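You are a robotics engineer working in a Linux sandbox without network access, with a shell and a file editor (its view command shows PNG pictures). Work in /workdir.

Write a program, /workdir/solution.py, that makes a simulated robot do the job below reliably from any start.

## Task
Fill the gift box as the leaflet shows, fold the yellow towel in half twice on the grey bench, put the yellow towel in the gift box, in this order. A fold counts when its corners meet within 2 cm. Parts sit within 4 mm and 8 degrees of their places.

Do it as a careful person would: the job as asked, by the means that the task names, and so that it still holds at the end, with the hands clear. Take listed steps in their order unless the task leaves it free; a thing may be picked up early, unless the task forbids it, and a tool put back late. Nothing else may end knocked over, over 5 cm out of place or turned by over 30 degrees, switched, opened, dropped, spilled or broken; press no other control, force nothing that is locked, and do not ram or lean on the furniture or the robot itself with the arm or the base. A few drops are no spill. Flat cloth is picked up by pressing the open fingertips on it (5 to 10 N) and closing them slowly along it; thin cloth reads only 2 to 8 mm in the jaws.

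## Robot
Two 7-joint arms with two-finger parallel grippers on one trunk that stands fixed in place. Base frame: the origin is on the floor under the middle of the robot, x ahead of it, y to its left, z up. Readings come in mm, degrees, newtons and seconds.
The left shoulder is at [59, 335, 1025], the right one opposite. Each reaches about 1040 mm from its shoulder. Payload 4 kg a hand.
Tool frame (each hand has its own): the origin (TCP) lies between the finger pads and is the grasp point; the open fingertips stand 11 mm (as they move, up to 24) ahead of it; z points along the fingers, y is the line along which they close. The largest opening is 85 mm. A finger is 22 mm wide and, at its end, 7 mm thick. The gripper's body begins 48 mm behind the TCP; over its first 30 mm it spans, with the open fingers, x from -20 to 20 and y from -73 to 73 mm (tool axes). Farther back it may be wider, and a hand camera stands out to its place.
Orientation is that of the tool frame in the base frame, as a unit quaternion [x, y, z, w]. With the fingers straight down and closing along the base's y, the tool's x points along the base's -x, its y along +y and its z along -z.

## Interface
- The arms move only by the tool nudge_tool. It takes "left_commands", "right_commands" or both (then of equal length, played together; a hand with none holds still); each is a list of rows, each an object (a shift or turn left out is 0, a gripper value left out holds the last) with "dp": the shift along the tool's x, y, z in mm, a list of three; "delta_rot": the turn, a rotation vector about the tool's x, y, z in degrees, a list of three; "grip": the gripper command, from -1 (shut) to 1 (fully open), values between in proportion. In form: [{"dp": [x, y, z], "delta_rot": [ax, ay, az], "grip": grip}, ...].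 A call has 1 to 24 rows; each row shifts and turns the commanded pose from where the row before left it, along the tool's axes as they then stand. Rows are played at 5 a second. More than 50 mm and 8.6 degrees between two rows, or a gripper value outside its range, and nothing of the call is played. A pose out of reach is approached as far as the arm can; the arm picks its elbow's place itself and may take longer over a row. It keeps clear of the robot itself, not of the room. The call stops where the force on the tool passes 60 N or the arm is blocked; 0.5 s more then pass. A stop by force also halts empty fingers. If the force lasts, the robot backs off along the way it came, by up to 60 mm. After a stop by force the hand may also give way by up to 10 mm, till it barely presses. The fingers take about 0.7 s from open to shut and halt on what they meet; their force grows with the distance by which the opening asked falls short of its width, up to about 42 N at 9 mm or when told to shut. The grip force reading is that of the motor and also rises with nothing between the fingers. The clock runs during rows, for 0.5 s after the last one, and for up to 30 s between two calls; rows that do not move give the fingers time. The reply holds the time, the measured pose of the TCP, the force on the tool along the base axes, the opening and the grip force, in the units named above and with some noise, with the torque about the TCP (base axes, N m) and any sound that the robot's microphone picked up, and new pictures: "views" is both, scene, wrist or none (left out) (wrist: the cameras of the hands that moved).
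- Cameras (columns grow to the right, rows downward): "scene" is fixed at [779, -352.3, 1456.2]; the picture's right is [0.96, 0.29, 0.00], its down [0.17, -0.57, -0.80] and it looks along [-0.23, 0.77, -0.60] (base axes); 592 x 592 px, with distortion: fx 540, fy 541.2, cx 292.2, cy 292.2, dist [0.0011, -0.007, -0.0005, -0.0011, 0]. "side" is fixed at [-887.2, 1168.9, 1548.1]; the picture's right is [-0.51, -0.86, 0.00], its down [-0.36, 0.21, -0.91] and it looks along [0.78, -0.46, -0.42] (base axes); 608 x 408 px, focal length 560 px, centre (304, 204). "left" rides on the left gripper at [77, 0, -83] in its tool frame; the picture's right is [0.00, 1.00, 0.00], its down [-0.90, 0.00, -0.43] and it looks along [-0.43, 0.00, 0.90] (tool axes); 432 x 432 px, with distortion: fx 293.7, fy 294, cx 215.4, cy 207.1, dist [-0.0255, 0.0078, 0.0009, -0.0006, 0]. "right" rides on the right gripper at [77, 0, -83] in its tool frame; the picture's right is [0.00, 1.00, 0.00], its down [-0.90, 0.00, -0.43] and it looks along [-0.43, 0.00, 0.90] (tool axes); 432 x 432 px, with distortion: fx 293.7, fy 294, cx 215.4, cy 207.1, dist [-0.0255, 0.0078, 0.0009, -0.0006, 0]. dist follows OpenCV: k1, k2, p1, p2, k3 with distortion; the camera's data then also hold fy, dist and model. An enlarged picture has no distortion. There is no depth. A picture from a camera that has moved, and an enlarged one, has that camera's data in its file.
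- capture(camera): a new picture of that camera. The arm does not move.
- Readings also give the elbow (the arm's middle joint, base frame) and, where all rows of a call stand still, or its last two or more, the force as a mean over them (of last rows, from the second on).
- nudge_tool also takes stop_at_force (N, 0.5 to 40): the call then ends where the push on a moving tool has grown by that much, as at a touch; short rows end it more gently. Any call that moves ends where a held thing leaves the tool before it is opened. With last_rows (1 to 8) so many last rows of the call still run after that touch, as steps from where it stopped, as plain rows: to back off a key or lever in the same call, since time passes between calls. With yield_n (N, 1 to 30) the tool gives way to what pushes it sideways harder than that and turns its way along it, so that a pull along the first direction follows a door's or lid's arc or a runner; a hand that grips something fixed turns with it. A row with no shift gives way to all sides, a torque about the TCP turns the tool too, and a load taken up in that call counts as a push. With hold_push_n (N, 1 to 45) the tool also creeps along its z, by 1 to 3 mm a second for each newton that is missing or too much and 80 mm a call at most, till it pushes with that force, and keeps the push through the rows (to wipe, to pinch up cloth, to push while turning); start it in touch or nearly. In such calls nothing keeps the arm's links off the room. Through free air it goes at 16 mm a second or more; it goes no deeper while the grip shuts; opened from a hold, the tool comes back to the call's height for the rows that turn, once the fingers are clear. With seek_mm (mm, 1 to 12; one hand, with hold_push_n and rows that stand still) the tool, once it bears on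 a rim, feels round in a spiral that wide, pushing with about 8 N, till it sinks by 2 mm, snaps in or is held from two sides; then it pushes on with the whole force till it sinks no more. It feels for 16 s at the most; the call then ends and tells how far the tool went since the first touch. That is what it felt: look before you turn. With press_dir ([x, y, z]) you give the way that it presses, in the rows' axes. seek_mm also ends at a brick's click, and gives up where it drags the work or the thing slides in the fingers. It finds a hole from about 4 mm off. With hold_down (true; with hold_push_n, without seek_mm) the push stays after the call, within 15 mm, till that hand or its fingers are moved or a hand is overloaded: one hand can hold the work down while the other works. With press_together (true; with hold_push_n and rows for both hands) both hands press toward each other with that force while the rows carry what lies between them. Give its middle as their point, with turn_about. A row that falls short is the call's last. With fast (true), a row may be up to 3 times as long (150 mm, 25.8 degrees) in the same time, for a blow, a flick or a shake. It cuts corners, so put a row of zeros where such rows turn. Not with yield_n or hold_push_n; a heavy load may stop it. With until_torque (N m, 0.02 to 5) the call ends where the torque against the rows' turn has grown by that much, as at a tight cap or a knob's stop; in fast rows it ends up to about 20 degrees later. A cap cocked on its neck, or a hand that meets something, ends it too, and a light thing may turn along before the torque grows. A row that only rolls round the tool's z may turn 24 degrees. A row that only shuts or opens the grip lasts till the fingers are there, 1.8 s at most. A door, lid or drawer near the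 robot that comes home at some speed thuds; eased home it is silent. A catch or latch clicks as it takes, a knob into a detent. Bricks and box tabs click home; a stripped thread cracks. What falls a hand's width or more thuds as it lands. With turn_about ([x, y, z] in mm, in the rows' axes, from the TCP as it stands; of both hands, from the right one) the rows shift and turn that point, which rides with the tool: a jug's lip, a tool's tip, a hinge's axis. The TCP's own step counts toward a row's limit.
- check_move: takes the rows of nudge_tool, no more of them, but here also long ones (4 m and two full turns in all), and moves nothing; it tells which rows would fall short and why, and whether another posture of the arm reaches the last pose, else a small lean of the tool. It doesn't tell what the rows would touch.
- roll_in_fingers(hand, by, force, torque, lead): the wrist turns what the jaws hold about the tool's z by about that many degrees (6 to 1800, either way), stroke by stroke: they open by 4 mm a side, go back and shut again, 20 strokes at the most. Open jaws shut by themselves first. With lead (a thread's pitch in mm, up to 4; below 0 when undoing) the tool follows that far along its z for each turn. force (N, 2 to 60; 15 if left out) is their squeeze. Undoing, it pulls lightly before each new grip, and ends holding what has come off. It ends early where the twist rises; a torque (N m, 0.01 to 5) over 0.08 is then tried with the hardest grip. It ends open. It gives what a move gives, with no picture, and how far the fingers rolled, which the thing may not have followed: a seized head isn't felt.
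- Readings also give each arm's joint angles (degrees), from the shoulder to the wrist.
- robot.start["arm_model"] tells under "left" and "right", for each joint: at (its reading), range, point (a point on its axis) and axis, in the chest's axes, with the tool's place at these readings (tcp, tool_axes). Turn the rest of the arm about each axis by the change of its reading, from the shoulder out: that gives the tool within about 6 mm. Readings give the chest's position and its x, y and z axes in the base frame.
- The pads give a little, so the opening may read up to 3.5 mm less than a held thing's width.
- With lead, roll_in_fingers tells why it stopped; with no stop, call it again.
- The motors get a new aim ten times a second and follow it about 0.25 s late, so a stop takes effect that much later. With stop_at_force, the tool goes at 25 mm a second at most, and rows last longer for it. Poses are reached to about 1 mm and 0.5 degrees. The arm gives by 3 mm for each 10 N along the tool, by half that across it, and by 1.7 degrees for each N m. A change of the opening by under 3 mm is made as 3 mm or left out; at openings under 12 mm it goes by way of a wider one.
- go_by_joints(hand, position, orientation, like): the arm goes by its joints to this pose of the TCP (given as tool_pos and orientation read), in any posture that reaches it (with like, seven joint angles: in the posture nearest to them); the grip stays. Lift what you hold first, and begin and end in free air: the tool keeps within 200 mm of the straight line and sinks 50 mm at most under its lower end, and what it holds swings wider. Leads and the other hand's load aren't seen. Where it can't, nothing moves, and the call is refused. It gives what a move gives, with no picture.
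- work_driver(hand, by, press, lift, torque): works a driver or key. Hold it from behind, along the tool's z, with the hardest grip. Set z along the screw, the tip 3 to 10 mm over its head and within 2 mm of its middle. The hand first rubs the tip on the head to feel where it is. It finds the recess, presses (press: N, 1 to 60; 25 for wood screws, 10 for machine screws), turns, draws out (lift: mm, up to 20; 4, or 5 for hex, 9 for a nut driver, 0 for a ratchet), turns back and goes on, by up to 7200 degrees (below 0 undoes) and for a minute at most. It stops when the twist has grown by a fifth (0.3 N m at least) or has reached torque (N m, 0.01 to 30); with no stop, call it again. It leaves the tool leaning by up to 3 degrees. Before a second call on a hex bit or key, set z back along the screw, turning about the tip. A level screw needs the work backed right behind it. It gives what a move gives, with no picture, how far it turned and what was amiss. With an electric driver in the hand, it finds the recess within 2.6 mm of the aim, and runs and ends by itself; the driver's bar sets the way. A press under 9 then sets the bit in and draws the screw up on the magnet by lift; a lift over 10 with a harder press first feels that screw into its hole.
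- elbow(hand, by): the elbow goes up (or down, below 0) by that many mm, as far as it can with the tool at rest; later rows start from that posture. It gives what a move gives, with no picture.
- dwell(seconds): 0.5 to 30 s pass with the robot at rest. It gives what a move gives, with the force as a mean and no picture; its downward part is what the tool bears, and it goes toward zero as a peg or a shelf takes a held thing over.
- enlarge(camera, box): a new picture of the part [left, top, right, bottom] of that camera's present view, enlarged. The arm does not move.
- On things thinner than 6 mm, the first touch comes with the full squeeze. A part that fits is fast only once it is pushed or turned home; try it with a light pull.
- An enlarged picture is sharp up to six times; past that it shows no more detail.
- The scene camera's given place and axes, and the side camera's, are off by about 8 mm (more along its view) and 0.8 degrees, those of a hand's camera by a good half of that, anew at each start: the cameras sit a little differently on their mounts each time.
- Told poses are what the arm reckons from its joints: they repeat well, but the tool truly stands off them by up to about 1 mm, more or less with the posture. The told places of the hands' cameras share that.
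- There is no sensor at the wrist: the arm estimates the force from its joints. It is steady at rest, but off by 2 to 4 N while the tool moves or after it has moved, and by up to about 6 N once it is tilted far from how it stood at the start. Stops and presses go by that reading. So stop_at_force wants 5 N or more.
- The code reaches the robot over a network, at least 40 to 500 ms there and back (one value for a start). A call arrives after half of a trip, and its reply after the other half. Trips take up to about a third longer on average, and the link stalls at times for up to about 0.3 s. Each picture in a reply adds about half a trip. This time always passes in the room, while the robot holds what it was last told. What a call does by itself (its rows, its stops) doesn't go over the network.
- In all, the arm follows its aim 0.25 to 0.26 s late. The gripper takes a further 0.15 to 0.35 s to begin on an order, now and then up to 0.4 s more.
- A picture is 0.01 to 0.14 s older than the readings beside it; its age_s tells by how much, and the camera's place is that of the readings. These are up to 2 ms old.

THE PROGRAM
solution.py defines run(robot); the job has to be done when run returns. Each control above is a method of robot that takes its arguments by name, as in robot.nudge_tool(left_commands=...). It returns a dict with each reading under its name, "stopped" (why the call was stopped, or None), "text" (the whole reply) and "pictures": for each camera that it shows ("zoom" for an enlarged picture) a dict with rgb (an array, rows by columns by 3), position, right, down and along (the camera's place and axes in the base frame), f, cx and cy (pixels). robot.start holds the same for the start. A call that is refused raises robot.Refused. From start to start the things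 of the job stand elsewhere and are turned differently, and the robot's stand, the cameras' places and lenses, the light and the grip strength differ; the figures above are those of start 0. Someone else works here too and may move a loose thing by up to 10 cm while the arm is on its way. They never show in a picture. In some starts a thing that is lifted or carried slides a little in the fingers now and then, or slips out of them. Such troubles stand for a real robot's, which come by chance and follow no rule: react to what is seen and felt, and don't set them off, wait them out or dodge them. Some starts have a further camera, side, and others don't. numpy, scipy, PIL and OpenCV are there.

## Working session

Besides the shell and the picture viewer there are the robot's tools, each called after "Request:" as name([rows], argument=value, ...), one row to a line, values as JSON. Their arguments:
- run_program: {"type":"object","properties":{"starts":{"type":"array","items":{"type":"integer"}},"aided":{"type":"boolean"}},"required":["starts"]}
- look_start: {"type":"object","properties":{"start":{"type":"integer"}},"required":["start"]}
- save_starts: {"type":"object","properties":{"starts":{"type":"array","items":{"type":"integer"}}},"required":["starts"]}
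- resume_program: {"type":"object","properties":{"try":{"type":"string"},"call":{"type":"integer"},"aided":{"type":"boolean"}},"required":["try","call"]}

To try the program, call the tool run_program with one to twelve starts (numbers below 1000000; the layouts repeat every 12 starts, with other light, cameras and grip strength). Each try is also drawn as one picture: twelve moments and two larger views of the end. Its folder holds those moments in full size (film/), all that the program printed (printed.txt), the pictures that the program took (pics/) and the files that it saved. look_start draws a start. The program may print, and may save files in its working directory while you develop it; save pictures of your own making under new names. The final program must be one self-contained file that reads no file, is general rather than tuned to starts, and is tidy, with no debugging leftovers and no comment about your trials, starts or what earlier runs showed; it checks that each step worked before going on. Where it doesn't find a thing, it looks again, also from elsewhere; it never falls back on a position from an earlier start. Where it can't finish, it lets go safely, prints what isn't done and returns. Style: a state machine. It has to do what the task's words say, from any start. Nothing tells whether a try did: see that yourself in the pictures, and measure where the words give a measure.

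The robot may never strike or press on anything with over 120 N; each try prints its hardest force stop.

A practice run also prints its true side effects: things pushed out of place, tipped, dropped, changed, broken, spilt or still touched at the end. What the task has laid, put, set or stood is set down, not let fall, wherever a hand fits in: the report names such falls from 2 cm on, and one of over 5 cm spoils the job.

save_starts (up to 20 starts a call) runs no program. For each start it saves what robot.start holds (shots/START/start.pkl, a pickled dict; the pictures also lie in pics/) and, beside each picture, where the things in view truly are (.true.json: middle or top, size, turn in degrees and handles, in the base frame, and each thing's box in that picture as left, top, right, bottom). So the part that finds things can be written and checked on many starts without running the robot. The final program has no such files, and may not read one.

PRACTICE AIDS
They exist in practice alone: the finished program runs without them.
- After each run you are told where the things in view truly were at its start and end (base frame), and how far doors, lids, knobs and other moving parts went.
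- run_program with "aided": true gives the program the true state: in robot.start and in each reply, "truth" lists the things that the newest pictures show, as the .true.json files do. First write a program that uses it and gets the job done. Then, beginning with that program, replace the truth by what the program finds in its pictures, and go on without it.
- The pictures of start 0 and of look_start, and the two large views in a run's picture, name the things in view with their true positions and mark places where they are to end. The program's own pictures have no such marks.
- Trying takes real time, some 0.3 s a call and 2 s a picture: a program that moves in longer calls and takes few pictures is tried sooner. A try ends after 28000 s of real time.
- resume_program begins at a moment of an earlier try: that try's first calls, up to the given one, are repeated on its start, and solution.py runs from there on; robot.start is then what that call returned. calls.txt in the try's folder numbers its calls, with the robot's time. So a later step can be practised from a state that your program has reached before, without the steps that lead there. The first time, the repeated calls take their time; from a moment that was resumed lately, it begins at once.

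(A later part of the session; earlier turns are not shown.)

```bash
cd /workdir && cat dev/m_geo.py dev/m_kin.py
```

```text
import functools
import math

import cv2
import numpy as np
from scipy import ndimage, optimize
from scipy.spatial.transform import Rotation

UP = np.array([0.0, 0.0, 1.0])


# ---------------------------------------------------------------- geometry

def norm(v):
    return float(np.linalg.norm(v))


def unit(v):
    v = np.asarray(v, float)
    return v / (np.linalg.norm(v, axis=-1, keepdims=True) + 1e-12)


def level(v):
    """The horizontal part of a vector."""
    return np.array([v[0], v[1], 0.0])


def at_height(p, z):
    return np.array([p[0], p[1], z], float)


def heading(deg):
    return np.array([math.cos(math.radians(deg)), math.sin(math.radians(deg)), 0.0])


def azimuth(v):
    return math.degrees(math.atan2(v[1], v[0]))


def wrap(deg):
    return (deg + 180.0) % 360.0 - 180.0


def from_rotvec(rad):
    return cv2.Rodrigues(np.asarray(rad, float))[0]


def to_rotvec(R):
    return Rotation.from_matrix(R).as_rotvec()


def turn(axis, deg):
    return from_rotvec(unit(axis) * math.radians(deg))


def angle_between(a, b):
    return math.degrees(math.acos(np.clip(unit(a) @ unit(b), -1, 1)))


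def turn_between(Ra, Rb):
    return math.degrees(math.acos(np.clip((np.trace(Ra.T @ Rb) - 1) / 2, -1, 1)))


def frame(z, x):
    """The axes (as columns) with this z and with x as near as can be to the given one."""
    z = unit(z)
    x = unit(np.asarray(x, float) - z * (z @ x))
    return np.column_stack([x, np.cross(z, x), z])


def tool_down(camera_side, lean=0.0, towards=None):
    """Fingers down, the camera on the side with this azimuth; the fingers then lean by `lean` degrees."""
    R = frame(-UP, heading(camera_side))
    return turn(np.cross(heading(camera_side if towards is None else towards), UP), lean) @ R


class Pose:
    """A rigid placement: a position in mm and axes as columns."""

    def __init__(self, p, R=None):
        self.p = np.array(p, float)
        self.R = np.eye(3) if R is None else np.array(R, float)

    def __mul__(self, other):
        return Pose(self.p + self.R @ other.p, self.R @ other.R)

    def inverse(self):
        return Pose(-self.R.T @ self.p, self.R.T)

    def apply(self, points):
        return np.asarray(points, float) @ self.R.T + self.p

    def local(self, points):
        return (np.asarray(points, float) - self.p) @ self.R

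    def shifted(self, d):
        return Pose(self.p + d, self.R)

    def backed(self, mm):
        return Pose(self.p - mm * self.R[:, 2], self.R)

    def nudged(self, x):
        """Shifted by x[:3] (mm) and turned about its own origin by x[3:] (rad), in the outer axes."""
        return Pose(self.p + x[:3], from_rotvec(x[3:6]) @ self.R)

    def towards(self, other, t):
        return Pose(self.p + t * (other.p - self.p), self.R @ from_rotvec(t * to_rotvec(self.R.T @ other.R)))


# ---------------------------------------------------------------- arm kinematics

def turns_about(axis, rad):
    """A stack of rotation matrices about the y (1) or z (2) axis."""
    c, s = np.cos(rad), np.sin(rad)
    i, j = (0, 1) if axis == 2 else (2, 0)
    R = np.zeros(np.shape(rad) + (3, 3))
    R[..., axis, axis] = 1
    R[..., i, i], R[..., i, j], R[..., j, i], R[..., j, j] = c, -s, s, c
    return R


class Kinematics:
    """The arm as a ball shoulder, an elbow and a ball wrist; good to a few degrees."""

    SWIVELS = np.radians(np.arange(-80, 81, 10))

    def __init__(self, model, chest):
        point, axis, tcp = chest.apply(model["point"]), np.array(model["axis"]) @ chest.R.T, chest.apply(model["tcp"])
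        self.facing = chest.R
        self.shoulder = at_height(point[0], point[1][2])
        self.upper, self.fore = norm(point[3] - self.shoulder), norm(point[5] - point[3])
        self.hand = norm(tcp - point[5])
        self.sign = np.ones(7)
        self.sign[0::2] = np.sign([axis[0][2], axis[2] @ (point[3] - point[1]),
                                   axis[4] @ (point[5] - point[3]), axis[6] @ (tcp - point[5])])
        self.low, self.high = np.array(model["range"], float).T

    def span(self, pose):
        """How far the wrist is from the shoulder."""
        return norm(pose.backed(self.hand).p - self.shoulder)

    def postures(self, pose):
        """Joint angles, elbow places and swivel angles of the postures that reach the pose."""
        wrist = pose.p - self.hand * pose.R[:, 2]
        span = norm(wrist - self.shoulder)
        if not 230 < span < self.upper + self.fore - 8:
            return np.zeros((0, 7)), np.zeros((0, 3)), np.zeros(0)
        line = (wrist - self.shoulder) / span
        above = unit(UP - line * line[2])
        along = (span ** 2 + self.upper ** 2 - self.fore ** 2) / (2 * span)
        out = np.outer(np.cos(self.SWIVELS), above) + np.outer(np.sin(self.SWIVELS), np.cross(line, above))
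        elbow = self.shoulder + along * line + math.sqrt(self.upper ** 2 - along ** 2) * out
        a, b = unit(elbow - self.shoulder) @ self.facing, unit(wrist - elbow) @ self.facing
        found = []
        for back in (1, -1):
            q1, q2 = np.arctan2(back * a[:, 1], back * a[:, 0]), back * np.arccos(a[:, 2])
            R = turns_about(2, q1) @ turns_about(1, q2)
            f = np.einsum("nji,nj->ni", R, b)
            q3, q4 = np.arctan2(f[:, 1], f[:, 0]), np.arccos(f[:, 2])
            R = R @ turns_about(2, q3) @ turns_about(1, q4)
            W = R.transpose(0, 2, 1) @ self.facing.T @ (pose.R * [-1, -1, 1])
            for flip in (1, -1):
                q5 = np.arctan2(flip * W[:, 1, 2], flip * W[:, 0, 2])
                q6 = flip * np.arccos(np.clip(W[:, 2, 2], -1, 1))
                q7 = np.arctan2(flip * W[:, 2, 1], -flip * W[:, 2, 0])
                found.append(np.degrees(np.column_stack([q1, q2, q3, q4, q5, q6, q7])) * self.sign)
        return np.vstack(found), np.tile(elbow, (4, 1)), np.tile(np.degrees(self.SWIVELS), 4)

    def slack(self, q):
        return np.minimum(q - self.low, self.high - q).min(axis=-1)

    def strain(self, q, swivel):
        """Low for postures with the elbow up and the joints far from their ends."""
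        return (np.abs(swivel) * 0.5 + 0.15 * np.abs(q[:, 2]) + 0.1 * np.abs(q[:, 4]) + 0.05 * np.abs(q[:, 6])
                + 3 * np.maximum(0, 18 - self.slack(q)))

    def follow(self, poses, near=None, bound=False):
        """The best unbroken run of postures through the poses, as (strain, joint angles); None if there is none.

        It begins preferably near the given joint angles or, if `bound`, right at them."""
        cost = runs = None
        for pose in poses:
            q, elbow, swivel = self.postures(pose)
            ok = (self.slack(q) > 2) & (elbow[:, 2] > self.shoulder[2] - 60) & (np.abs(q[:, 4]) < 120)
            if not ok.any():
                return None
            q, own = q[ok], self.strain(q[ok], swivel[ok]) / len(poses)
            if runs is None:
                jump = 0.0 if near is None else np.abs(q - near).max(axis=1)
                cost = own + np.where(bound & (jump > 35), np.inf, 0.3 * jump)
                runs = q[:, None]
                continue
            jump = np.abs(q[:, None] - runs[None, :, -1]).max(axis=2)
            total = cost[None] + np.where(jump < 50, 0.1 * jump, np.inf)
            best = total.argmin(axis=1)
            cost = total.min(axis=1) + own
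            runs = np.concatenate([runs[best], q[:, None]], axis=1)
        return (float(cost.min()), runs[cost.argmin()]) if np.isfinite(cost.min()) else None

    def skeleton(self, q):
        """The shoulder, elbow and wrist, and the tool's pose, at these joint angles."""
        R, points = self.facing, [self.shoulder]
        for i, a in enumerate(np.radians(np.asarray(q) * self.sign)):
            R = R @ turns_about(1 if i % 2 else 2, a)
            if i % 2:
                points.append(points[-1] + R[:, 2] * (self.upper, self.fore, self.hand)[i // 2])
        return np.array(points[:3]), Pose(points[3], R * [-1, -1, 1])
```

```bash
cd /workdir && cat dev/m_rig.py dev/d_exp.py dev/d_rec.py
```

```text
# ---------------------------------------------------------------- cameras

class View:
    """One picture, freed of its distortion, with its camera; an enlarged one knows the whole picture it is part of."""

    def __init__(self, picture, camera, base, mount, tool=None, whole=None, opening=85.0):
        self.camera, self.mount, self.whole, self.opening, self.cache = camera, mount, whole, opening, {}
        axes = np.column_stack([picture["right"], picture["down"], picture["along"]])
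        self.told = base * Pose(picture["position"], Rotation.from_matrix(axes).as_matrix())
        self.tool = Pose(tool.p, self.told.R @ HAND_CAMERA.R.T) if tool else None
        if tool:
            self.told = self.tool * HAND_CAMERA
        self.f = np.array([picture["f"], picture.get("fy", picture["f"])], float)
        self.c = np.array([picture["cx"], picture["cy"]], float)
        self.rgb = np.ascontiguousarray(picture["rgb"])
        self.size = np.array(self.rgb.shape[1::-1])
        if np.any(picture.get("dist", 0)):
            K = np.array([[self.f[0], 0, self.c[0]], [0, self.f[1], self.c[1]], [0, 0, 1]])
            maps = cv2.initUndistortRectifyMap(K, np.array(picture["dist"], float), None, K, self.rgb.shape[1::-1], cv2.CV_32FC1)
            self.rgb = cv2.remap(self.rgb, *maps, cv2.INTER_CUBIC, borderMode=cv2.BORDER_REPLICATE)

    @property
    def pose(self):
        return self.told * Pose(self.mount[:3], from_rotvec(self.mount[3:]))

    def project(self, points, pose=None):
        q = (pose or self.pose).local(points)
        return q[..., :2] / np.maximum(q[..., 2:], 1.0) * self.f + self.c

    def rays(self, pixels):
        n = (np.asarray(pixels, float) - self.c) / self.f
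        return unit(np.concatenate([n, np.ones(n.shape[:-1] + (1,))], axis=-1) @ self.pose.R.T)

    def on_level(self, pixels, z):
        rays, eye = self.rays(pixels), self.pose.p
        return eye + rays * ((z - eye[2]) / np.minimum(rays[..., 2], -1e-3))[..., None]

    def inside(self, pixels, margin=0.0):
        return ((pixels >= margin) & (pixels <= self.size - 1 - margin)).all(axis=-1)

    def pixels_per_mm(self, point):
        return self.f[0] / max(self.pose.local(point)[2], 1.0)


# ---------------------------------------------------------------- the robot

class Trouble(Exception):
    """A step did not work; the message says what was seen or felt."""


class Arm:
    def __init__(self, rig, name):
        self.rig, self.name = rig, name
        self.kin = Kinematics(rig.robot.start["arm_model"][name], rig.base * Pose(rig.readings["chest position"]))
        self.opening = 85.0

    def read(self, what):
        return np.array(self.rig.readings[f"{self.name}_{what}"], float)

    @property
    def pose(self):
        return self.rig.base * Pose(self.read("tool_pos"), Rotation.from_quat(self.read("orientation")).as_matrix())

    def misses(self, pose):
        return norm(self.pose.p - pose.p) > 22 or turn_between(self.pose.R, pose.R) > 6

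    @property
    def joints(self):
        return self.read("joint angles")

    @property
    def width(self):
        return float(self.read("width"))

    @property
    def force(self):
        return self.rig.base.R @ self.read("force")


class Rig:
    """The robot's controls in the bench's frame: x along its front edge, y away from the robot, z up from its top."""

    def __init__(self, robot, bench):
        self.robot, self.readings, self.base = robot, dict(robot.start), bench.inverse()
        self.left, self.right = Arm(self, "left"), Arm(self, "right")
        self.mounts = {name: np.zeros(6) for name in ("left", "right", "scene", "side")}
        self.lenses = {name: View(p, name, self.base, self.mounts[name]) for name, p in robot.start["pictures"].items()}

    def call(self, control, **arguments):
        reply = getattr(self.robot, control)(**arguments)
        self.readings.update(reply)
        return reply

    def rows(self, paths, speed, spin):
        """Rows that take each arm through its poses, all arms in step; also the pose after each row."""
        rows, poses = {arm: [] for arm in paths}, {arm: [arm.pose] for arm in paths}
        for goals in zip(*paths.values()):
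            legs = {arm: (poses[arm][-1], goal) for arm, goal in zip(paths, goals)}
            count = max(max(norm(b.p - a.p) * 5 / speed, turn_between(a.R, b.R) * 5 / spin) for a, b in legs.values())
            count = max(1, math.ceil(count - 1e-6))
            for arm, (a, b) in legs.items():
                for i in range(count):
                    poses[arm].append(a.towards(b, (i + 1) / count) if i + 1 < count else b)
                    step = poses[arm][-2].inverse() * poses[arm][-1]
                    rows[arm].append({"dp": step.p.tolist(), "delta_rot": np.degrees(to_rotvec(step.R)).tolist()})
        return rows, poses

    def move(self, paths, speed=240.0, spin=41.0, opening=None, **options):
        """Moves the arms along straight legs ({arm: [poses]}, mm/s, deg/s); returns why it stopped, or None."""
        rows, poses = self.rows(paths, speed, spin)
        if opening is not None:
            for arm in paths:
                rows[arm][0]["grip"], arm.opening = grip_command(opening), opening
        total = len(next(iter(rows.values())))
        size = math.ceil(total / math.ceil(total / 24))
        for i in range(0, total, size):
            reply = self.call("nudge_tool", **{f"{a.name}_commands": rows[a][i:i + size] for a in paths}, **options)
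            due = {arm: poses[arm][min(i + size, total)] for arm in paths}
            if not reply["stopped"] and any(arm.misses(due[arm]) for arm in paths):
                self.call("dwell", seconds=1.0)
            if reply["stopped"] or any(arm.misses(due[arm]) for arm in paths):
                return reply["stopped"] or "fell short"
        return None

    def go(self, paths, **options):
        """A move that has to come to its end."""
        why = self.move(paths, **options)
        if why:
            raise Trouble(f"a move was cut short ({why})")

    def swing(self, arm, pose, like):
        """Goes to a pose in free air by the joints; tells whether there was a way."""
        told = self.base.inverse() * pose
        try:
            why = self.call("go_by_joints", hand=arm.name, position=told.p.tolist(),
                            orientation=Rotation.from_matrix(told.R).as_quat().tolist(), like=[float(a) for a in like])["stopped"]
        except self.robot.Refused:
            return False
        if why:
            raise Trouble(f"the {arm.name} arm was stopped on its way ({why})")
        return True

    def travel(self, arm, goal, then=(), opening=None):
        """Goes through free air to the goal, in a posture from which the poses after it can be followed."""
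        kin, ahead = arm.kin, densely([goal, *then])
        best = kin.follow(ahead, arm.joints)
        if best is None:
            raise Trouble(f"the {arm.name} arm cannot reach the place")
        for way in ways_between(arm.pose, goal):
            run = kin.follow(densely([arm.pose, *way]) + ahead[1:], arm.joints, bound=True)
            if run and np.abs(run[1][-1] - best[1][-1]).max() < 60:
                if not self.move({arm: way}, opening=opening):
                    return
                break
        high = kin.follow(densely([aloft(goal), goal]) + ahead[1:], arm.joints)
        entry, posture = (aloft(goal), high[1][0]) if high else (goal, best[1][0])
        if arm.pose.p[2] < SAFE_HEIGHT - 5:
            self.move({arm: [aloft(arm.pose)]})
        if not self.swing(arm, entry, posture):
            between = azimuth(unit(arm.pose.p - kin.shoulder) + unit(goal.p - kin.shoulder))
            hub = Pose(at_height(kin.shoulder + 450 * heading(between), SAFE_HEIGHT + 40), tool_down(between))
            if not (self.swing(arm, hub, kin.follow([hub])[1][0]) and self.swing(arm, entry, posture)):
                raise Trouble(f"the {arm.name} arm finds no way to the place")
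        self.go({arm: [goal]}, opening=opening)

    def grip(self, arms, *openings, **options):
        """Sets the fingers to each of the openings in turn."""
        rows = [{"grip": grip_command(mm)} for mm in openings]
        for arm in arms:
            arm.opening = openings[-1]
        return self.call("nudge_tool", **{f"{arm.name}_commands": rows for arm in arms}, **options)["stopped"]

    def view(self, picture, camera, whole=None):
        arm = getattr(self, camera, None)
        return View(picture, camera, self.base, self.mounts[camera], arm and arm.pose, whole, arm and arm.width)

    def look(self, camera, steady=False):
        """A new picture; with `steady` the arm first comes fully to rest."""
        if steady:
            self.call("dwell", seconds=0.5)
        self.lenses[camera] = self.view(self.call("capture", camera=camera)["pictures"][camera], camera)
        return self.lenses[camera]

    def look_at(self, camera, point, radius):
        """An enlarged picture of the ball with this centre and radius, within the camera's last picture."""
        whole = self.lenses[camera]
        side = float(np.clip(2 * radius * whole.pixels_per_mm(point), whole.size.min() / 6, whole.size.min()))
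        corner = np.clip(whole.project(point) - side / 2, 0, whole.size - side)
        picture = self.call("enlarge", camera=camera, box=[int(v) for v in (*corner, *(corner + side))])["pictures"]["zoom"]
        return self.view(picture, camera, whole)


HAND_CAMERA = Pose([76.8, 0.0, -83.0], frame([-0.4305, 0.0, 0.9026], [0.0, 1.0, 0.0]))


SAFE_HEIGHT = 230.0


def aloft(pose):
    """The pose drawn back and up to where the arm may swing freely."""
    way = unit(UP - pose.R[:, 2])
    return pose.shifted(way * max(0.0, SAFE_HEIGHT - pose.p[2]) / way[2])


def ways_between(a, b):
    """Ways through free air: straight, if the hand stays high enough so, and aloft, rolling either way round."""
    rim = [[x, y * side, z] for x, y, z in ((0, 45, 24), (102, 18, -78), (82, 47, -166), (0, 73, -60), (-56, 21, -86)) for side in (-1, 1)]
    lows = [pose.apply(rim)[:, 2].min() for pose in densely([a, b])]
    if min(lows) > min(lows[0], lows[-1], 110) - 12:
        yield [b]
    high_a, high_b = aloft(a), aloft(b)
    swing = unit(np.cross(a.R[:, 2], b.R[:, 2])) * math.radians(angle_between(a.R[:, 2], b.R[:, 2]))
    roll = azimuth((from_rotvec(swing) @ a.R).T @ b.R[:, 0])
    for roll in (roll, roll - math.copysign(360, roll)):
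        yield [*(Pose(high_a.p + t * (high_b.p - high_a.p), from_rotvec(t * swing) @ a.R @ turn(UP, t * roll)) for t in np.linspace(0, 1, 5)), b]


def viewpoint(arm, target, side, tilt, distance):
    """The pose from which the hand's camera, on that side and tilted outward, has the target above the fingers."""
    about = np.cross(level(target - arm.kin.shoulder), UP)
    for lean in sorted(range(-70, 71, 2), key=abs):
        R = turn(about, lean) @ tool_down(side, -tilt)
        pose = Pose(target - R @ HAND_CAMERA.apply(distance * unit([0, -0.15, 1])), R)
        if 300 < arm.kin.span(pose) < 695:
            return pose
    raise Trouble(f"the {arm.name} arm cannot get a view of the place")


def densely(poses):
    """The path through the poses, in steps that the arm's postures can be followed along."""
    path = [poses[0]]
    for a, b in zip(poses, poses[1:]):
        count = math.ceil(max(norm(b.p - a.p) / 70, turn_between(a.R, b.R) / 18, 0.5))
        path += [a.towards(b, (i + 1) / count) for i in range(count)]
    return path


def grip_command(mm):
    return float(np.clip(mm / 42.5 - 1, -1, 1))

BENCH = Pose(510 * heading(45) + 740 * UP, turn(UP, -45))
def truth(rig, name, key='centre'):
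    for t in rig.readings.get('truth', []):
        if t['name'] == name and key in t: return t
def corners(rig):
    t = truth(rig, 'yellow towel')
    return None if t is None else rig.base.apply(t['own_corners'])
def near_corner(rig, p):
    C = corners(rig)
    if C is None: return None
    i = int(np.argmin(np.linalg.norm(C - p, axis=1))); return f'c{i}{(C[i] - p).round().astype(int).tolist()}'
def true_rect(rig, t):
    P = rig.base * Pose(t.get('centre', t.get('top')), turn(UP, t['yaw']))
    return P.apply([[a * t['size'][0] / 2, b * t['size'][1] / 2, 0] for a, b in ((-1, -1), (1, -1), (1, 1), (-1, 1))])
def true_bounds(rig):
    c = true_rect(rig, truth(rig, 'gift box')); e = np.vstack([np.linspace(c[i], c[i - 1], 60) for i in range(4)]); b = e[e[:, 1] < 270, 0].min(); k = truth(rig, 'keepsake board')
    k = true_rect(rig, k)[:, 0].max() if k else b - 410
    return k, b
def true_error(rig, part, pose):
    for t in rig.readings.get('truth', []):
        if t['name'].startswith(part.colour) and 'centre' in t:
            return f"err{(pose.p - rig.base.apply(t['centre'])).round(1).tolist()} tilt {angle_between(pose.R[:, 2], UP):.1f}/{t['tilt']}".replace(', ', ',')


import pickle, time as _time, traceback
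class TimeUp(BaseException): pass
class Recorder:
    def __init__(s, robot):
        s._r, s.start, s.Refused, s.log, s.n = robot, robot.start, robot.Refused, [], 0
        s.log.append(('start', {}, s.strip(robot.start))); s.t0 = _time.time()
        s.f = open('log.txt', 'w'); s.clock = 0
    def strip(s, r):
        r = dict(r); r['pictures'] = {k: {a: b for a, b in p.items() if a != 'rgb'} for k, p in r.get('pictures', {}).items()}
        return r
    def note(s, *a):
        s.f.write(f'[{s.n} {s.clock:.1f}] ' + ' '.join(str(np.round(x, 1).tolist()) if isinstance(x, (np.ndarray, float)) else str(x) for x in a) + '\n'); s.f.flush()
    def __getattr__(s, name):
        def f(**kw):
            t = _time.time()
            if t - s.t0 > globals().get('REAL_LIMIT', 1300): raise TimeUp()
            try: r = getattr(s._r, name)(**kw)
            except s.Refused as e:
                s.note('REFUSED', name, str(e)[:300]); raise
            s.n += 1; s.clock = r.get('clock', s.clock)
            s.log.append((name, kw, s.strip(r)))
            hands = [h for h in ('left', 'right') if h + '_commands' in kw or kw.get('hand') == h]
            msg = ' '.join(f"{h[0]}{r[h+'_tool_pos']} w{r[h+'_width']} F{r[h+'_force']} J{[round(a) for a in r[h+'_joint angles']]}" for h in hands if h + '_tool_pos' in r)
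            opt = {k: v for k, v in kw.items() if not k.endswith('commands') and k not in ('position', 'orientation', 'like', 'hand')}
            s.note('  .', name[:5], opt or '', msg, r['stopped'] or '', r.get('sound', '') or '', f'({_time.time()-t:.0f}s)')
            odd = [l for l in r['text'].split('\n') if not l.startswith(('clock', 'left_', 'right_', 'chest', 'taken')) and 'joints allow' not in l and 'times; it' not in l and l != r['stopped']]
            if odd: s.note('  !', odd)
            return r
        return f
    def save(s):
        s.note('real', _time.time() - s.t0)
        pickle.dump(s.log, open('log.pkl', 'wb'))
note = None
def run(robot, _run=run):
    global note
    rec = Recorder(robot); note = rec.note
    try: _run(rec)
    except TimeUp: print('time up')
    except Exception:
        rec.note(traceback.format_exc()); print(traceback.format_exc()[-80:])
    finally: rec.save()
```

```bash
cd /workdir && cat dev/m_plan.py dev/m_pack.py
```

```text
# ---------------------------------------------------------------- choosing a grasp

POCKET_DEPTH = 20.0
CARRY_HEIGHT = 105.0


def seat(part):
    """Where the part sits when it is in, in the box's frame."""
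    x, y, *_ = POCKETS[part.colour]
    return Pose([x, y, INSERT_TOP - POCKET_DEPTH + part.solid.half[2]])


def spun(deg):
    return Pose([0, 0, 0], turn(UP, deg))


class Grasp:
    """A way to hold a part: the pads, tilted about their closing line, reach `down` from its top and `past` its axis."""

    def __init__(self, part, across, tilt, down, past):
        half, (cos, sin, _) = part.solid.half, heading(abs(tilt))
        self.tilt, self.down, self.past = tilt, down, past
        self.width = 2 * (half[0] if across else half[1])
        R = turn([0, 1, 0], tilt) @ np.diag([-1.0, 1.0, -1.0])
        tips = np.array([math.copysign(past - 11 * cos, -tilt), 0.0, half[2] - down + 11 * sin])
        axis = Pose(tips, R).local(np.outer(np.arange(-half[2], half[2]), UP))
        self.contact = int(((np.abs(axis[:, 0]) < 10) & (axis[:, 2] < -1) & (axis[:, 2] > -37)).sum())
        self.tool = spun(90 * across) * Pose(tips, R).backed(finger_reach(self.width))
        self.cost = 0.03 * abs(tilt) + 0.15 * max(0, 24 - self.contact) + 0.02 * abs(down - 30) + 0.01 * self.width


@functools.lru_cache(None)
def grasps(part):
    found = [Grasp(part, across, tilt, down, past) for across in ((0,) if part.solid.foot else (0, 1)) for tilt in range(-90, 91, 15)
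             for down in (20, 25, 32, 42) if down < 1.4 * part.solid.half[2] for past in ((11,) if tilt == 0 else (7.5, 12, 16))]
    return sorted((grasp for grasp in found if grasp.contact >= 10), key=lambda grasp: grasp.cost)


class Reach:
    """The hand's way straight down to a part and up again: the pose below, the one above, and the opening."""

    def __init__(self, pose, opening, rise):
        closing = pose.R[:, 1]
        self.pose, self.opening, self.way = pose, opening, unit(UP - closing * closing[2])
        self.above = self.raised(35).shifted((rise - 35) * UP)

    def raised(self, mm):
        return self.pose.shifted(mm * self.way)

    def clearance(self, obstacles, gap):
        for pose in (self.pose, self.raised(14), self.raised(30), self.raised(52)):
            if gap > 1:
                gap = clearance(pose.apply(hand_points(self.opening)), obstacles, gap)
        return gap


def best_reach(arm, part, tool, width, places, obstacles, margins, near=None):
    """The cheapest way to have the hand on the part at one of these places, as (cost, Reach, joint angles above it), or None.

    `tool` is the hand's pose in the part's frame; `margins` are the gaps beside the open fingers to try, with their costs."""
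    options = []
    for place in places:
        pose = place * tool
        if pose.R[2, 2] > -0.25 or abs(pose.R[2, 1]) > 0.45:
            continue
        rise = CARRY_HEIGHT - lowest(part, place)
        reach = Reach(pose, 0, rise)
        if max(arm.kin.span(pose), arm.kin.span(reach.above)) > 712:
            continue
        gap = clearance(pose.apply(hand_points(round(width))[:200]), obstacles)
        run = gap > 2 and arm.kin.follow([reach.above, pose], near)
        if run:
            options.append((0.02 * run[0] + 2 * abs(pose.R[2, 1]), gap, pose, rise, run[1][0]))
    best = None
    for cost, gap, pose, rise, joints in sorted(options, key=lambda option: option[0]):
        for margin, extra in margins:
            if best is None or cost + extra + tightness(gap) < best[0]:
                reach = Reach(pose, round(width + 2 * margin), rise)
                total = cost + extra + tightness(reach.clearance(obstacles, gap))
                if total < (best[0] if best else np.inf):
                    best = total, reach, joints
    return best


def tightness(gap):
    return 0.1 * max(0.0, 7.0 - gap) ** 2 if gap > 2 else np.inf


def alike(part, pose):
    """The poses in which the part looks the same as in this one."""
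    return [pose * spun(a) for a in range(0, 360, 15 if part.solid.foot else 180)]


class Move:
    """A plan to take a part from one pose to another."""

    def __init__(self, cost, grasp, take, put):
        self.cost, self.grasp, self.take, self.put = cost, grasp, take, put


def plan_put(arm, part, tool, width, goals, obstacles, near):
    return best_reach(arm, part, tool, width, goals, obstacles, ((4, 0.0),), near)


def plan_move(arm, part, start, goals, obstacles):
    """The best Move that takes the part from `start` to one of the goals, or None."""
    best, starts = None, alike(part, start)
    for grasp in grasps(part):
        if best and grasp.cost + 1.0 > best.cost:
            break
        take = best_reach(arm, part, grasp.tool, grasp.width, starts, obstacles, ((11, 0.0), (7, 0.6), (4, 2.0)))
        put = take and plan_put(arm, part, grasp.tool, grasp.width, goals, obstacles, take[2])
        if put and (best is None or grasp.cost + take[0] + put[0] < best.cost):
            best = Move(grasp.cost + take[0] + put[0], grasp, take[1], put[1])
    return best


def free_spots(near, obstacles, count=3):
    """Roomy places on the bench, well apart from each other."""
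    spots = np.array([[x, y, 10.0] for x in range(-400, 200, 20) for y in range(110, 310, 20)])
    room = np.min([solid.distance(pose.local(spots)) for solid, pose in obstacles], axis=0)
    spots = spots[np.argsort(0.08 * np.linalg.norm(spots - near, axis=1) - np.minimum(room, 80))]
    for _ in range(count):
        yield level(spots[0])
        spots = spots[np.linalg.norm(spots - spots[0], axis=1) > 90]


def resting_places(part, start, spot, lying):
    """The poses of the part at this spot of the bench: upright, or lying along the bench."""
    side = start.R[:, np.abs(start.R[2, :2]).argmax()]
    flat = frame(heading(0), UP) @ frame(UP, start.R.T @ side * np.sign(side[2] + 1e-6)).T
    turns = [turn(UP, a) @ flat for a in (-30, 0, 30, 150, 180, 210)] if lying else [turn(UP, a) for a in range(0, 360, 15)]
    return [Pose(spot - lowest(part, Pose([0, 0, 0], R)) * UP, R) for R in turns]


def plan_aside(arm, part, start, obstacles):
    """A Move to a free spot of the bench, with the part upright if that can be done; None if there is none."""
    for lying in (False, True):
        moves = []
        for spot in free_spots(start.p, obstacles + [(part.solid, start)]):
            moves += filter(None, [plan_move(arm, part, start, resting_places(part, start, spot, lying), obstacles)])
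            if moves and moves[-1].cost < 5.5:
                break
        if moves:
            return min(moves, key=lambda move: move.cost)
    return None


# ---------------------------------------------------------------- filling the box

RIGHT_PARKED = Pose([400.0, -350.0, 260.0], tool_down(75))
SURVEY_SIDES = (((-15, 18), (195, 18), (250, 20)), ((30, 22), (150, 22), (90, -15)))
# Where to try next, across and along the fingers' closing line, when a part has come down on its pocket's rim.
PROBES = [(0, 0), (1.5, 0), (-1.5, 0), (0, 1.4), (0, -1.4), (3, 0), (-3, 0), (1.8, 1.5), (-1.8, -1.5), (1.8, -1.5), (-1.8, 1.5), (4.5, 0), (-4.5, 0)]


class Packing:
    """The left hand's work on the parts, and what is known about the things on the bench."""

    def __init__(self, rig):
        self.rig, self.arm = rig, rig.left
        self.box = self.board = None
        self.leaflet, self.heap, self.loose, self.seated = [], [], {}, []
        self.part = self.held = self.width = None

    def poses(self):
        return {**self.loose, **{part: self.box * seat(part) for part in self.seated}}

    def obstacles(self, but=None):
        board = [(solid, self.board * Pose(middle)) for solid, middle in Board.pieces]
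        heap = [(solid, pose) for solid, pose in self.heap if but not in self.loose or solid.distance(pose.local(self.loose[but].p)) > 15]
        others = [(part.solid, pose) for part, pose in self.poses().items() if part is not but]
        return self.leaflet + heap + board + box_obstacles(self.box) + others

    def next_part(self):
        return next((part for part in PARTS if part not in self.seated), None)

    # Looking

    def look_from(self, target, side, tilt, distance):
        self.rig.travel(self.arm, viewpoint(self.arm, np.array(target, float), side, tilt, distance), opening=None if self.held else 85.0)
        return self.rig.look("left", steady=True)

    def overview(self, x, y):
        return self.look_from([x, y, 0], 90, -17, 520)

    def in_view(self, view, box):
        """Which of the insert's edge points show, with neither the fingers nor a part before them."""
        bodies = [(box * seat(part)).apply(np.maximum(part.solid.corners(), [-99, -99, POCKET_DEPTH - part.solid.half[2]]) * [1.04, 1.04, 1])
                  for part in self.seated]
        mask = behind_fingers(view) | painted(view, bodies, 1)
        if self.held:
            mask |= painted(view, [(view.tool * self.held).apply(self.part.solid.corners())], 5)
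        pixels = view.project(box.apply(EDGE_POINTS))
        return view.inside(pixels, 6) & (sample(mask.astype(np.float32), pixels[None])[0] < 0.1)

    def find_box(self):
        for x, y in ([self.box.p[:2]] if self.box else []) + [(300, 230), (420, 200), (150, 200), (350, 120)]:
            view = self.overview(x, y)
            box = find_box(view, self.in_view)
            if box:
                self.box = box
                note('BOX', box.p, azimuth(box.R[:, 0]))  #D
                return view
        raise Trouble("the gift box was not found")

    def see_box(self, reaches, least):
        """Corrects the box's pose from where the hand is; `least` is the share of its edges that has to agree."""
        view = self.rig.look("left", steady=True)
        box, share, count = fit_box([view], self.box, self.in_view, reaches=reaches)
        note('SEEBOX', f'{share:.2f} of {count}', (box.p - self.box.p), azimuth(self.box.R.T @ box.R[:, 0]) * 10)  #D
        if count > 50 and share < least:
            raise Trouble("the box is not where it was")
        if share * count > 30 and share > 0.5:
            self.box = box
        return view

    def calibrate(self):
        """Learns from views all round the insert how the hand's camera sits on its mount."""
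        insert = self.box.apply([-92, 0, INSERT_TOP])
        outward = azimuth(insert - self.arm.kin.shoulder)
        views = [self.look_from(insert, outward + side, tilt, 380) for side, tilt in ((90, -35), (90, 20), (0, -25), (-90, 20), (-90, -35))]
        box = fit_box(views, self.box, self.in_view, calibrate=True, reaches=(10.0, 6.0, 3.0, 1.5, 1.2))[0]
        shares = [fit_box([view], box, self.in_view, reaches=(1.5,))[1] for view in views]
        note('CALIB', np.round(shares, 2).tolist(), box.p, azimuth(box.R[:, 0]), views[0].mount[:3], np.degrees(views[0].mount[3:]) * 10)  #D
        if min(shares) < 0.3:
            views[0].mount[:] = 0
            raise Trouble("the views of the box do not agree")
        self.box = box

    def survey(self, parts, x, sides, overview=None):
        """Looks at the bench round x from three sides, and notes the poses of the parts found there."""
        region = (x - 290, -50, 4), (x + 290, 440, 125)
        wholes, closeups = [overview or self.overview(x, 220)], {part: [] for part in parts}
        for side, tilt in sides:
            view = self.look_from([x, 190, 30], side, tilt, 400)
            wholes.append(view)
            for part in parts:
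                for spot in blobs(wholes, part, *region, count=3 if part.colour == "black" else 1):
                    if view.inside(view.project(spot), 10):
                        closeups[part].append(self.rig.look_at("left", spot, 60))
        for part in parts:
            for spot in blobs(wholes, part, *region, count=3):
                near = [view for view in closeups[part] if view.inside(view.project(spot), 70)]
                merit, pose = best_fit(wholes, near, part, spot) if len(near) > 1 else (0, None)
                if merit > 1.25:
                    self.note_part(part, at_rest(near, part, pose), near)
                    note('PART', part.colour, merit * 100, self.poses()[part].p, self.poses()[part].R[:, 2] * 100, true_error(self.rig, part, self.poses()[part]))  #D
                    break
        return wholes

    def note_part(self, part, pose, views):
        """Notes a part as in its place or as loose. The top of a box is its lettered end."""
        there = (self.box * seat(part)).inverse() * pose
        if norm(there.p) < 3.5 and angle_between(there.R[:, 2], UP) < 5:
            self.seated.append(part)
        else:
            self.loose[part] = pose if part.solid.foot or lettering(views, part, pose) > 0 else pose * OVER

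    def take_stock(self):
        """Finds the board, what else is in the way, and the parts whose places are not known."""
        def missing():
            return [part for part in PARTS if part not in self.poses()]

        x = self.board.p[0] if self.board else self.arm.kin.shoulder[0] - 75
        view = self.overview(x, 220)
        self.loose = {part: pose for part, pose in self.loose.items() if not is_gone(view, part, pose)}
        wholes = self.survey(missing(), x, SURVEY_SIDES[0], view) if missing() else [view]
        self.board = Board().find(wholes) or self.board
        if self.board is None:
            raise Trouble("the board was not found")
        self.leaflet, self.heap = leaflet_obstacle(view) or self.leaflet, heap_obstacle(view) or self.heap
        for x, sides in ((x + 280, 0), (self.box.p[0], 0), (x, 1), (x - 120, 1), (x + 280, 1), (self.box.p[0] + 100, 1)):
            if self.next_part() in missing():
                self.survey(missing(), x, SURVEY_SIDES[sides])
        if self.next_part() in missing():
            raise Trouble(f"the {self.next_part().title} was not found")

    def check_box(self):
        """Looks again at the parts that were put in, closely at those that seem amiss."""
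        view = self.find_box()
        doubtful = [part for part in self.seated if not self.sits(view, part)]
        self.seated = [part for part in self.seated if part not in doubtful]
        for sides in SURVEY_SIDES:
            doubtful = [part for part in doubtful if part not in self.poses()]
            if doubtful:
                self.survey(doubtful, self.box.apply([-92, 0, 0])[0], sides, view)

    def sits(self, view, part):
        pose = self.box * seat(part)
        seen, edges = refine([view], part, pose, np.diag([0.5, 0.5, 4.0, 0.05, 0.05, 0.01]), 0.3, (4.0, 3.0, 2.0, 1.2))
        note('SITS', part.colour, np.round(agreement(view, part, pose), 2).tolist(), f'{edges:.2f}', seen.p - pose.p, turn_between(seen.R, pose.R))  #D
        return not is_gone(view, part, pose) and norm(seen.p - pose.p) < 4 and turn_between(seen.R, pose.R) < 6

    # Taking

    def plan(self, part):
        """What to move next so that this part can go in: a part, its Move, and whether that leads into the pocket."""
        pose, obstacles = self.loose[part], self.obstacles(part)
        direct = plan_move(self.arm, part, pose, alike(part, self.box * seat(part)), obstacles)
        if direct and direct.cost < 6.8:
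            return part, direct, True
        aside = plan_aside(self.arm, part, pose, obstacles)
        if direct and (aside is None or aside.cost > direct.cost - 1):
            return part, direct, True
        if aside:
            return part, aside, False
        for other in sorted(self.loose, key=lambda other: norm(self.loose[other].p - pose.p))[1:4]:
            aside = plan_aside(self.arm, other, self.loose[other], self.obstacles(other))
            if aside:
                return other, aside, False
        del self.loose[part]
        raise Trouble(f"the hand cannot get at the {part.title}")

    def check_loose(self):
        view = self.rig.look("left", steady=True)
        for part in [part for part, pose in self.loose.items() if is_gone(view, part, pose)]:
            del self.loose[part]
            raise Trouble(f"the {part.title} is not where it was")

    def take(self, part, move):
        """Grips the part as planned, if the last looks find all as it was, and lifts it."""
        rig, arm, reach, planned = self.rig, self.arm, move.take, self.loose[part]
        rig.travel(arm, reach.above, [reach.pose], opening=reach.opening)
        self.check_loose()
        pose, edges = refine([rig.look_at("left", planned.p, 48)], part, planned, 0.5 * SLIDING, slack=0.0)
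        note('TAKE', part.colour, f'cost {move.cost:.1f} tilt {move.grasp.tilt} down {move.grasp.down} open {reach.opening} edges {edges:.2f}', pose.p - planned.p, true_error(rig, part, pose))  #D
        if edges < 0.22:
            del self.loose[part]
            raise Trouble(f"the {part.title} is not where it was")
        reach = Reach(pose * planned.inverse() * reach.pose, reach.opening, (reach.above.p - reach.pose.p)[2])
        fingertips = reach.pose.apply(hand_points(reach.opening))[:, 2].min()
        rig.go({arm: [reach.raised(max(25, pose.apply(part.solid.corners())[:, 2].max() + 12 - fingertips))]}, speed=120.0)
        self.check_loose()
        del self.loose[part]
        if rig.move({arm: [reach.pose]}, speed=25.0, stop_at_force=7):
            raise Trouble(f"the fingers met something on their way to the {part.title}")
        rig.grip([arm], move.grasp.width - 5)
        note('GRIP', arm.width, 'for', move.grasp.width, arm.read('finger_force'), arm.force, arm.pose.p - reach.pose.p)  #D
        if not -3.8 < arm.width - move.grasp.width < 2:
            rig.grip([arm], reach.opening)
            raise Trouble(f"the fingers did not close on the {part.title} as they should")
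        self.part, self.width = part, move.grasp.width
        self.held = arm.pose.inverse() * pose.shifted(reach.pose.R[:, 1] * (reach.pose.R[:, 1] @ (arm.pose.p - reach.pose.p)))
        self.carry([reach.raised(35), reach.above], speed=100.0)

    def check_hold(self):
        if self.arm.width < self.width - 3.8:
            self.held = None
            raise Trouble(f"the {self.part.title} slipped from the fingers")

    def carry(self, poses, **options):
        why = self.rig.move({self.arm: poses}, **options)
        self.check_hold()
        if why:
            raise Trouble(f"the {self.part.title} could not be carried on ({why})")

    # Putting

    def see_hold(self, way, doubt):
        part, tool = self.part, self.arm.pose
        pose = tool * self.held
        seen = in_fingers(self.rig.look_at("left", pose.p, part.solid.half[2] + 16), part, pose, way, doubt)
        note('HELD prior', true_error(self.rig, part, pose), 'fit', true_error(self.rig, part, seen))  #D
        self.held = tool.inverse() * seen

    def way_to(self, goals):
        """The hand's way to the best of these places for the held part and that place; None if there is none."""
        put = plan_put(self.arm, self.part, self.held.inverse(), self.width, goals, self.obstacles(), self.arm.joints)
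        return put and put[1]

    def insert(self, reach, least):
        """Sets the held part into its pocket; `least` is the share of the box's edges that has to be where expected."""
        rig, arm, part = self.rig, self.arm, self.part
        goal = min(alike(part, seat(part)), key=lambda pose: turn_between(self.box.R @ pose.R, (reach.pose * self.held).R))
        if part.solid.foot:
            goal = Pose(goal.p, frame(UP, self.box.R.T @ (reach.pose * self.held).R[:, 0]))

        def over(height, probe=(0, 0)):
            pose = (self.box * goal * self.held.inverse()).shifted(height * UP)
            return pose.shifted(probe[0] * np.cross(pose.R[:, 1], UP) + probe[1] * pose.R[:, 1])

        def lower(probe):
            self.carry([over(POCKET_DEPTH + 5, probe)], speed=40.0)
            why = rig.move({arm: [over(-12, probe)]}, speed=14.0, stop_at_force=6)
            self.check_hold()
            note('IN', probe, why and why[:16], self.box.R.T @ (arm.pose.p - over(0).p), arm.force)  #D
            return (arm.pose.p - over(0).p)[2]

        rig.travel(arm, reach.above, [reach.pose])
        self.check_hold()
        self.see_box((8.0, 4.0, 2.0, 1.2), least)
        self.see_hold(UP, 0.12)
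        self.carry([over(POCKET_DEPTH + 55), over(POCKET_DEPTH + 14)], speed=70.0)
        self.see_box((3.0, 1.5, 1.0), 0.28)
        height = lower((0, 0))
        if height > POCKET_DEPTH - 7:
            if height > POCKET_DEPTH - 2:
                self.held = arm.pose.inverse() * (arm.pose * self.held).shifted((POCKET_DEPTH - height) * UP)
            self.carry([arm.pose.shifted(10 * UP)], speed=40.0)
            self.see_box((3.0, 1.5, 1.0), 0.28)
            self.see_hold(np.cross(arm.pose.R[:, 1], UP), 0.0)
            for probe in PROBES:
                if lower(probe) < POCKET_DEPTH - 7:
                    break
                self.carry([arm.pose.shifted(7 * UP)], speed=40.0)
            else:
                self.carry([over(POCKET_DEPTH + 70)], speed=70.0)
                raise Trouble(f"the {part.title} does not go into its pocket")
        self.release(reach.opening)
        self.seated.append(part)
        if not self.sits(self.see_box((3.0, 1.5, 1.0), 0.0), part):
            self.check_box()

    def release(self, opening):
        reach = Reach(self.arm.pose, opening, 90)
        self.rig.grip([self.arm], opening)
        self.held = None
        self.rig.move({self.arm: [reach.raised(35), reach.above]}, speed=100.0)

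    def set_aside(self, reach):
        """Sets the held part down on the bench."""
        rig, arm, goal = self.rig, self.arm, reach.pose * self.held
        rig.travel(arm, reach.above, [reach.pose])
        self.check_hold()
        rig.look("left", steady=True)
        self.see_hold(goal.R[:, 2], 0.12)
        pose = goal * self.held.inverse()
        self.carry([pose.shifted(18 * UP)], speed=80.0)
        why = rig.move({arm: [pose.shifted(-10 * UP)]}, speed=14.0, stop_at_force=5)
        note('ASIDE', why and why[:16], arm.pose.p - pose.p, arm.force)  #D
        self.loose[self.part] = goal
        self.release(reach.opening)

    def put_down(self):
        """Frees the hand of the part it holds, at any free spot."""
        pose = self.arm.pose * self.held
        for lying in (False, True):
            for spot in free_spots(pose.p, self.obstacles()):
                reach = self.way_to(resting_places(self.part, pose, spot, lying))
                if reach:
                    return self.set_aside(reach)
        self.rig.move({self.arm: [self.arm.pose.shifted(-pose.p[2] * UP)]}, speed=20.0, stop_at_force=5)
        return self.release(self.width + 12)

    def back_off(self):
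        """Lifts the hand straight out from among the things."""
        if self.arm.pose.p[2] < 150:
            reach = Reach(self.arm.pose, 0, 90)
            self.rig.move({self.arm: [reach.raised(35), reach.above]}, speed=80.0)
```

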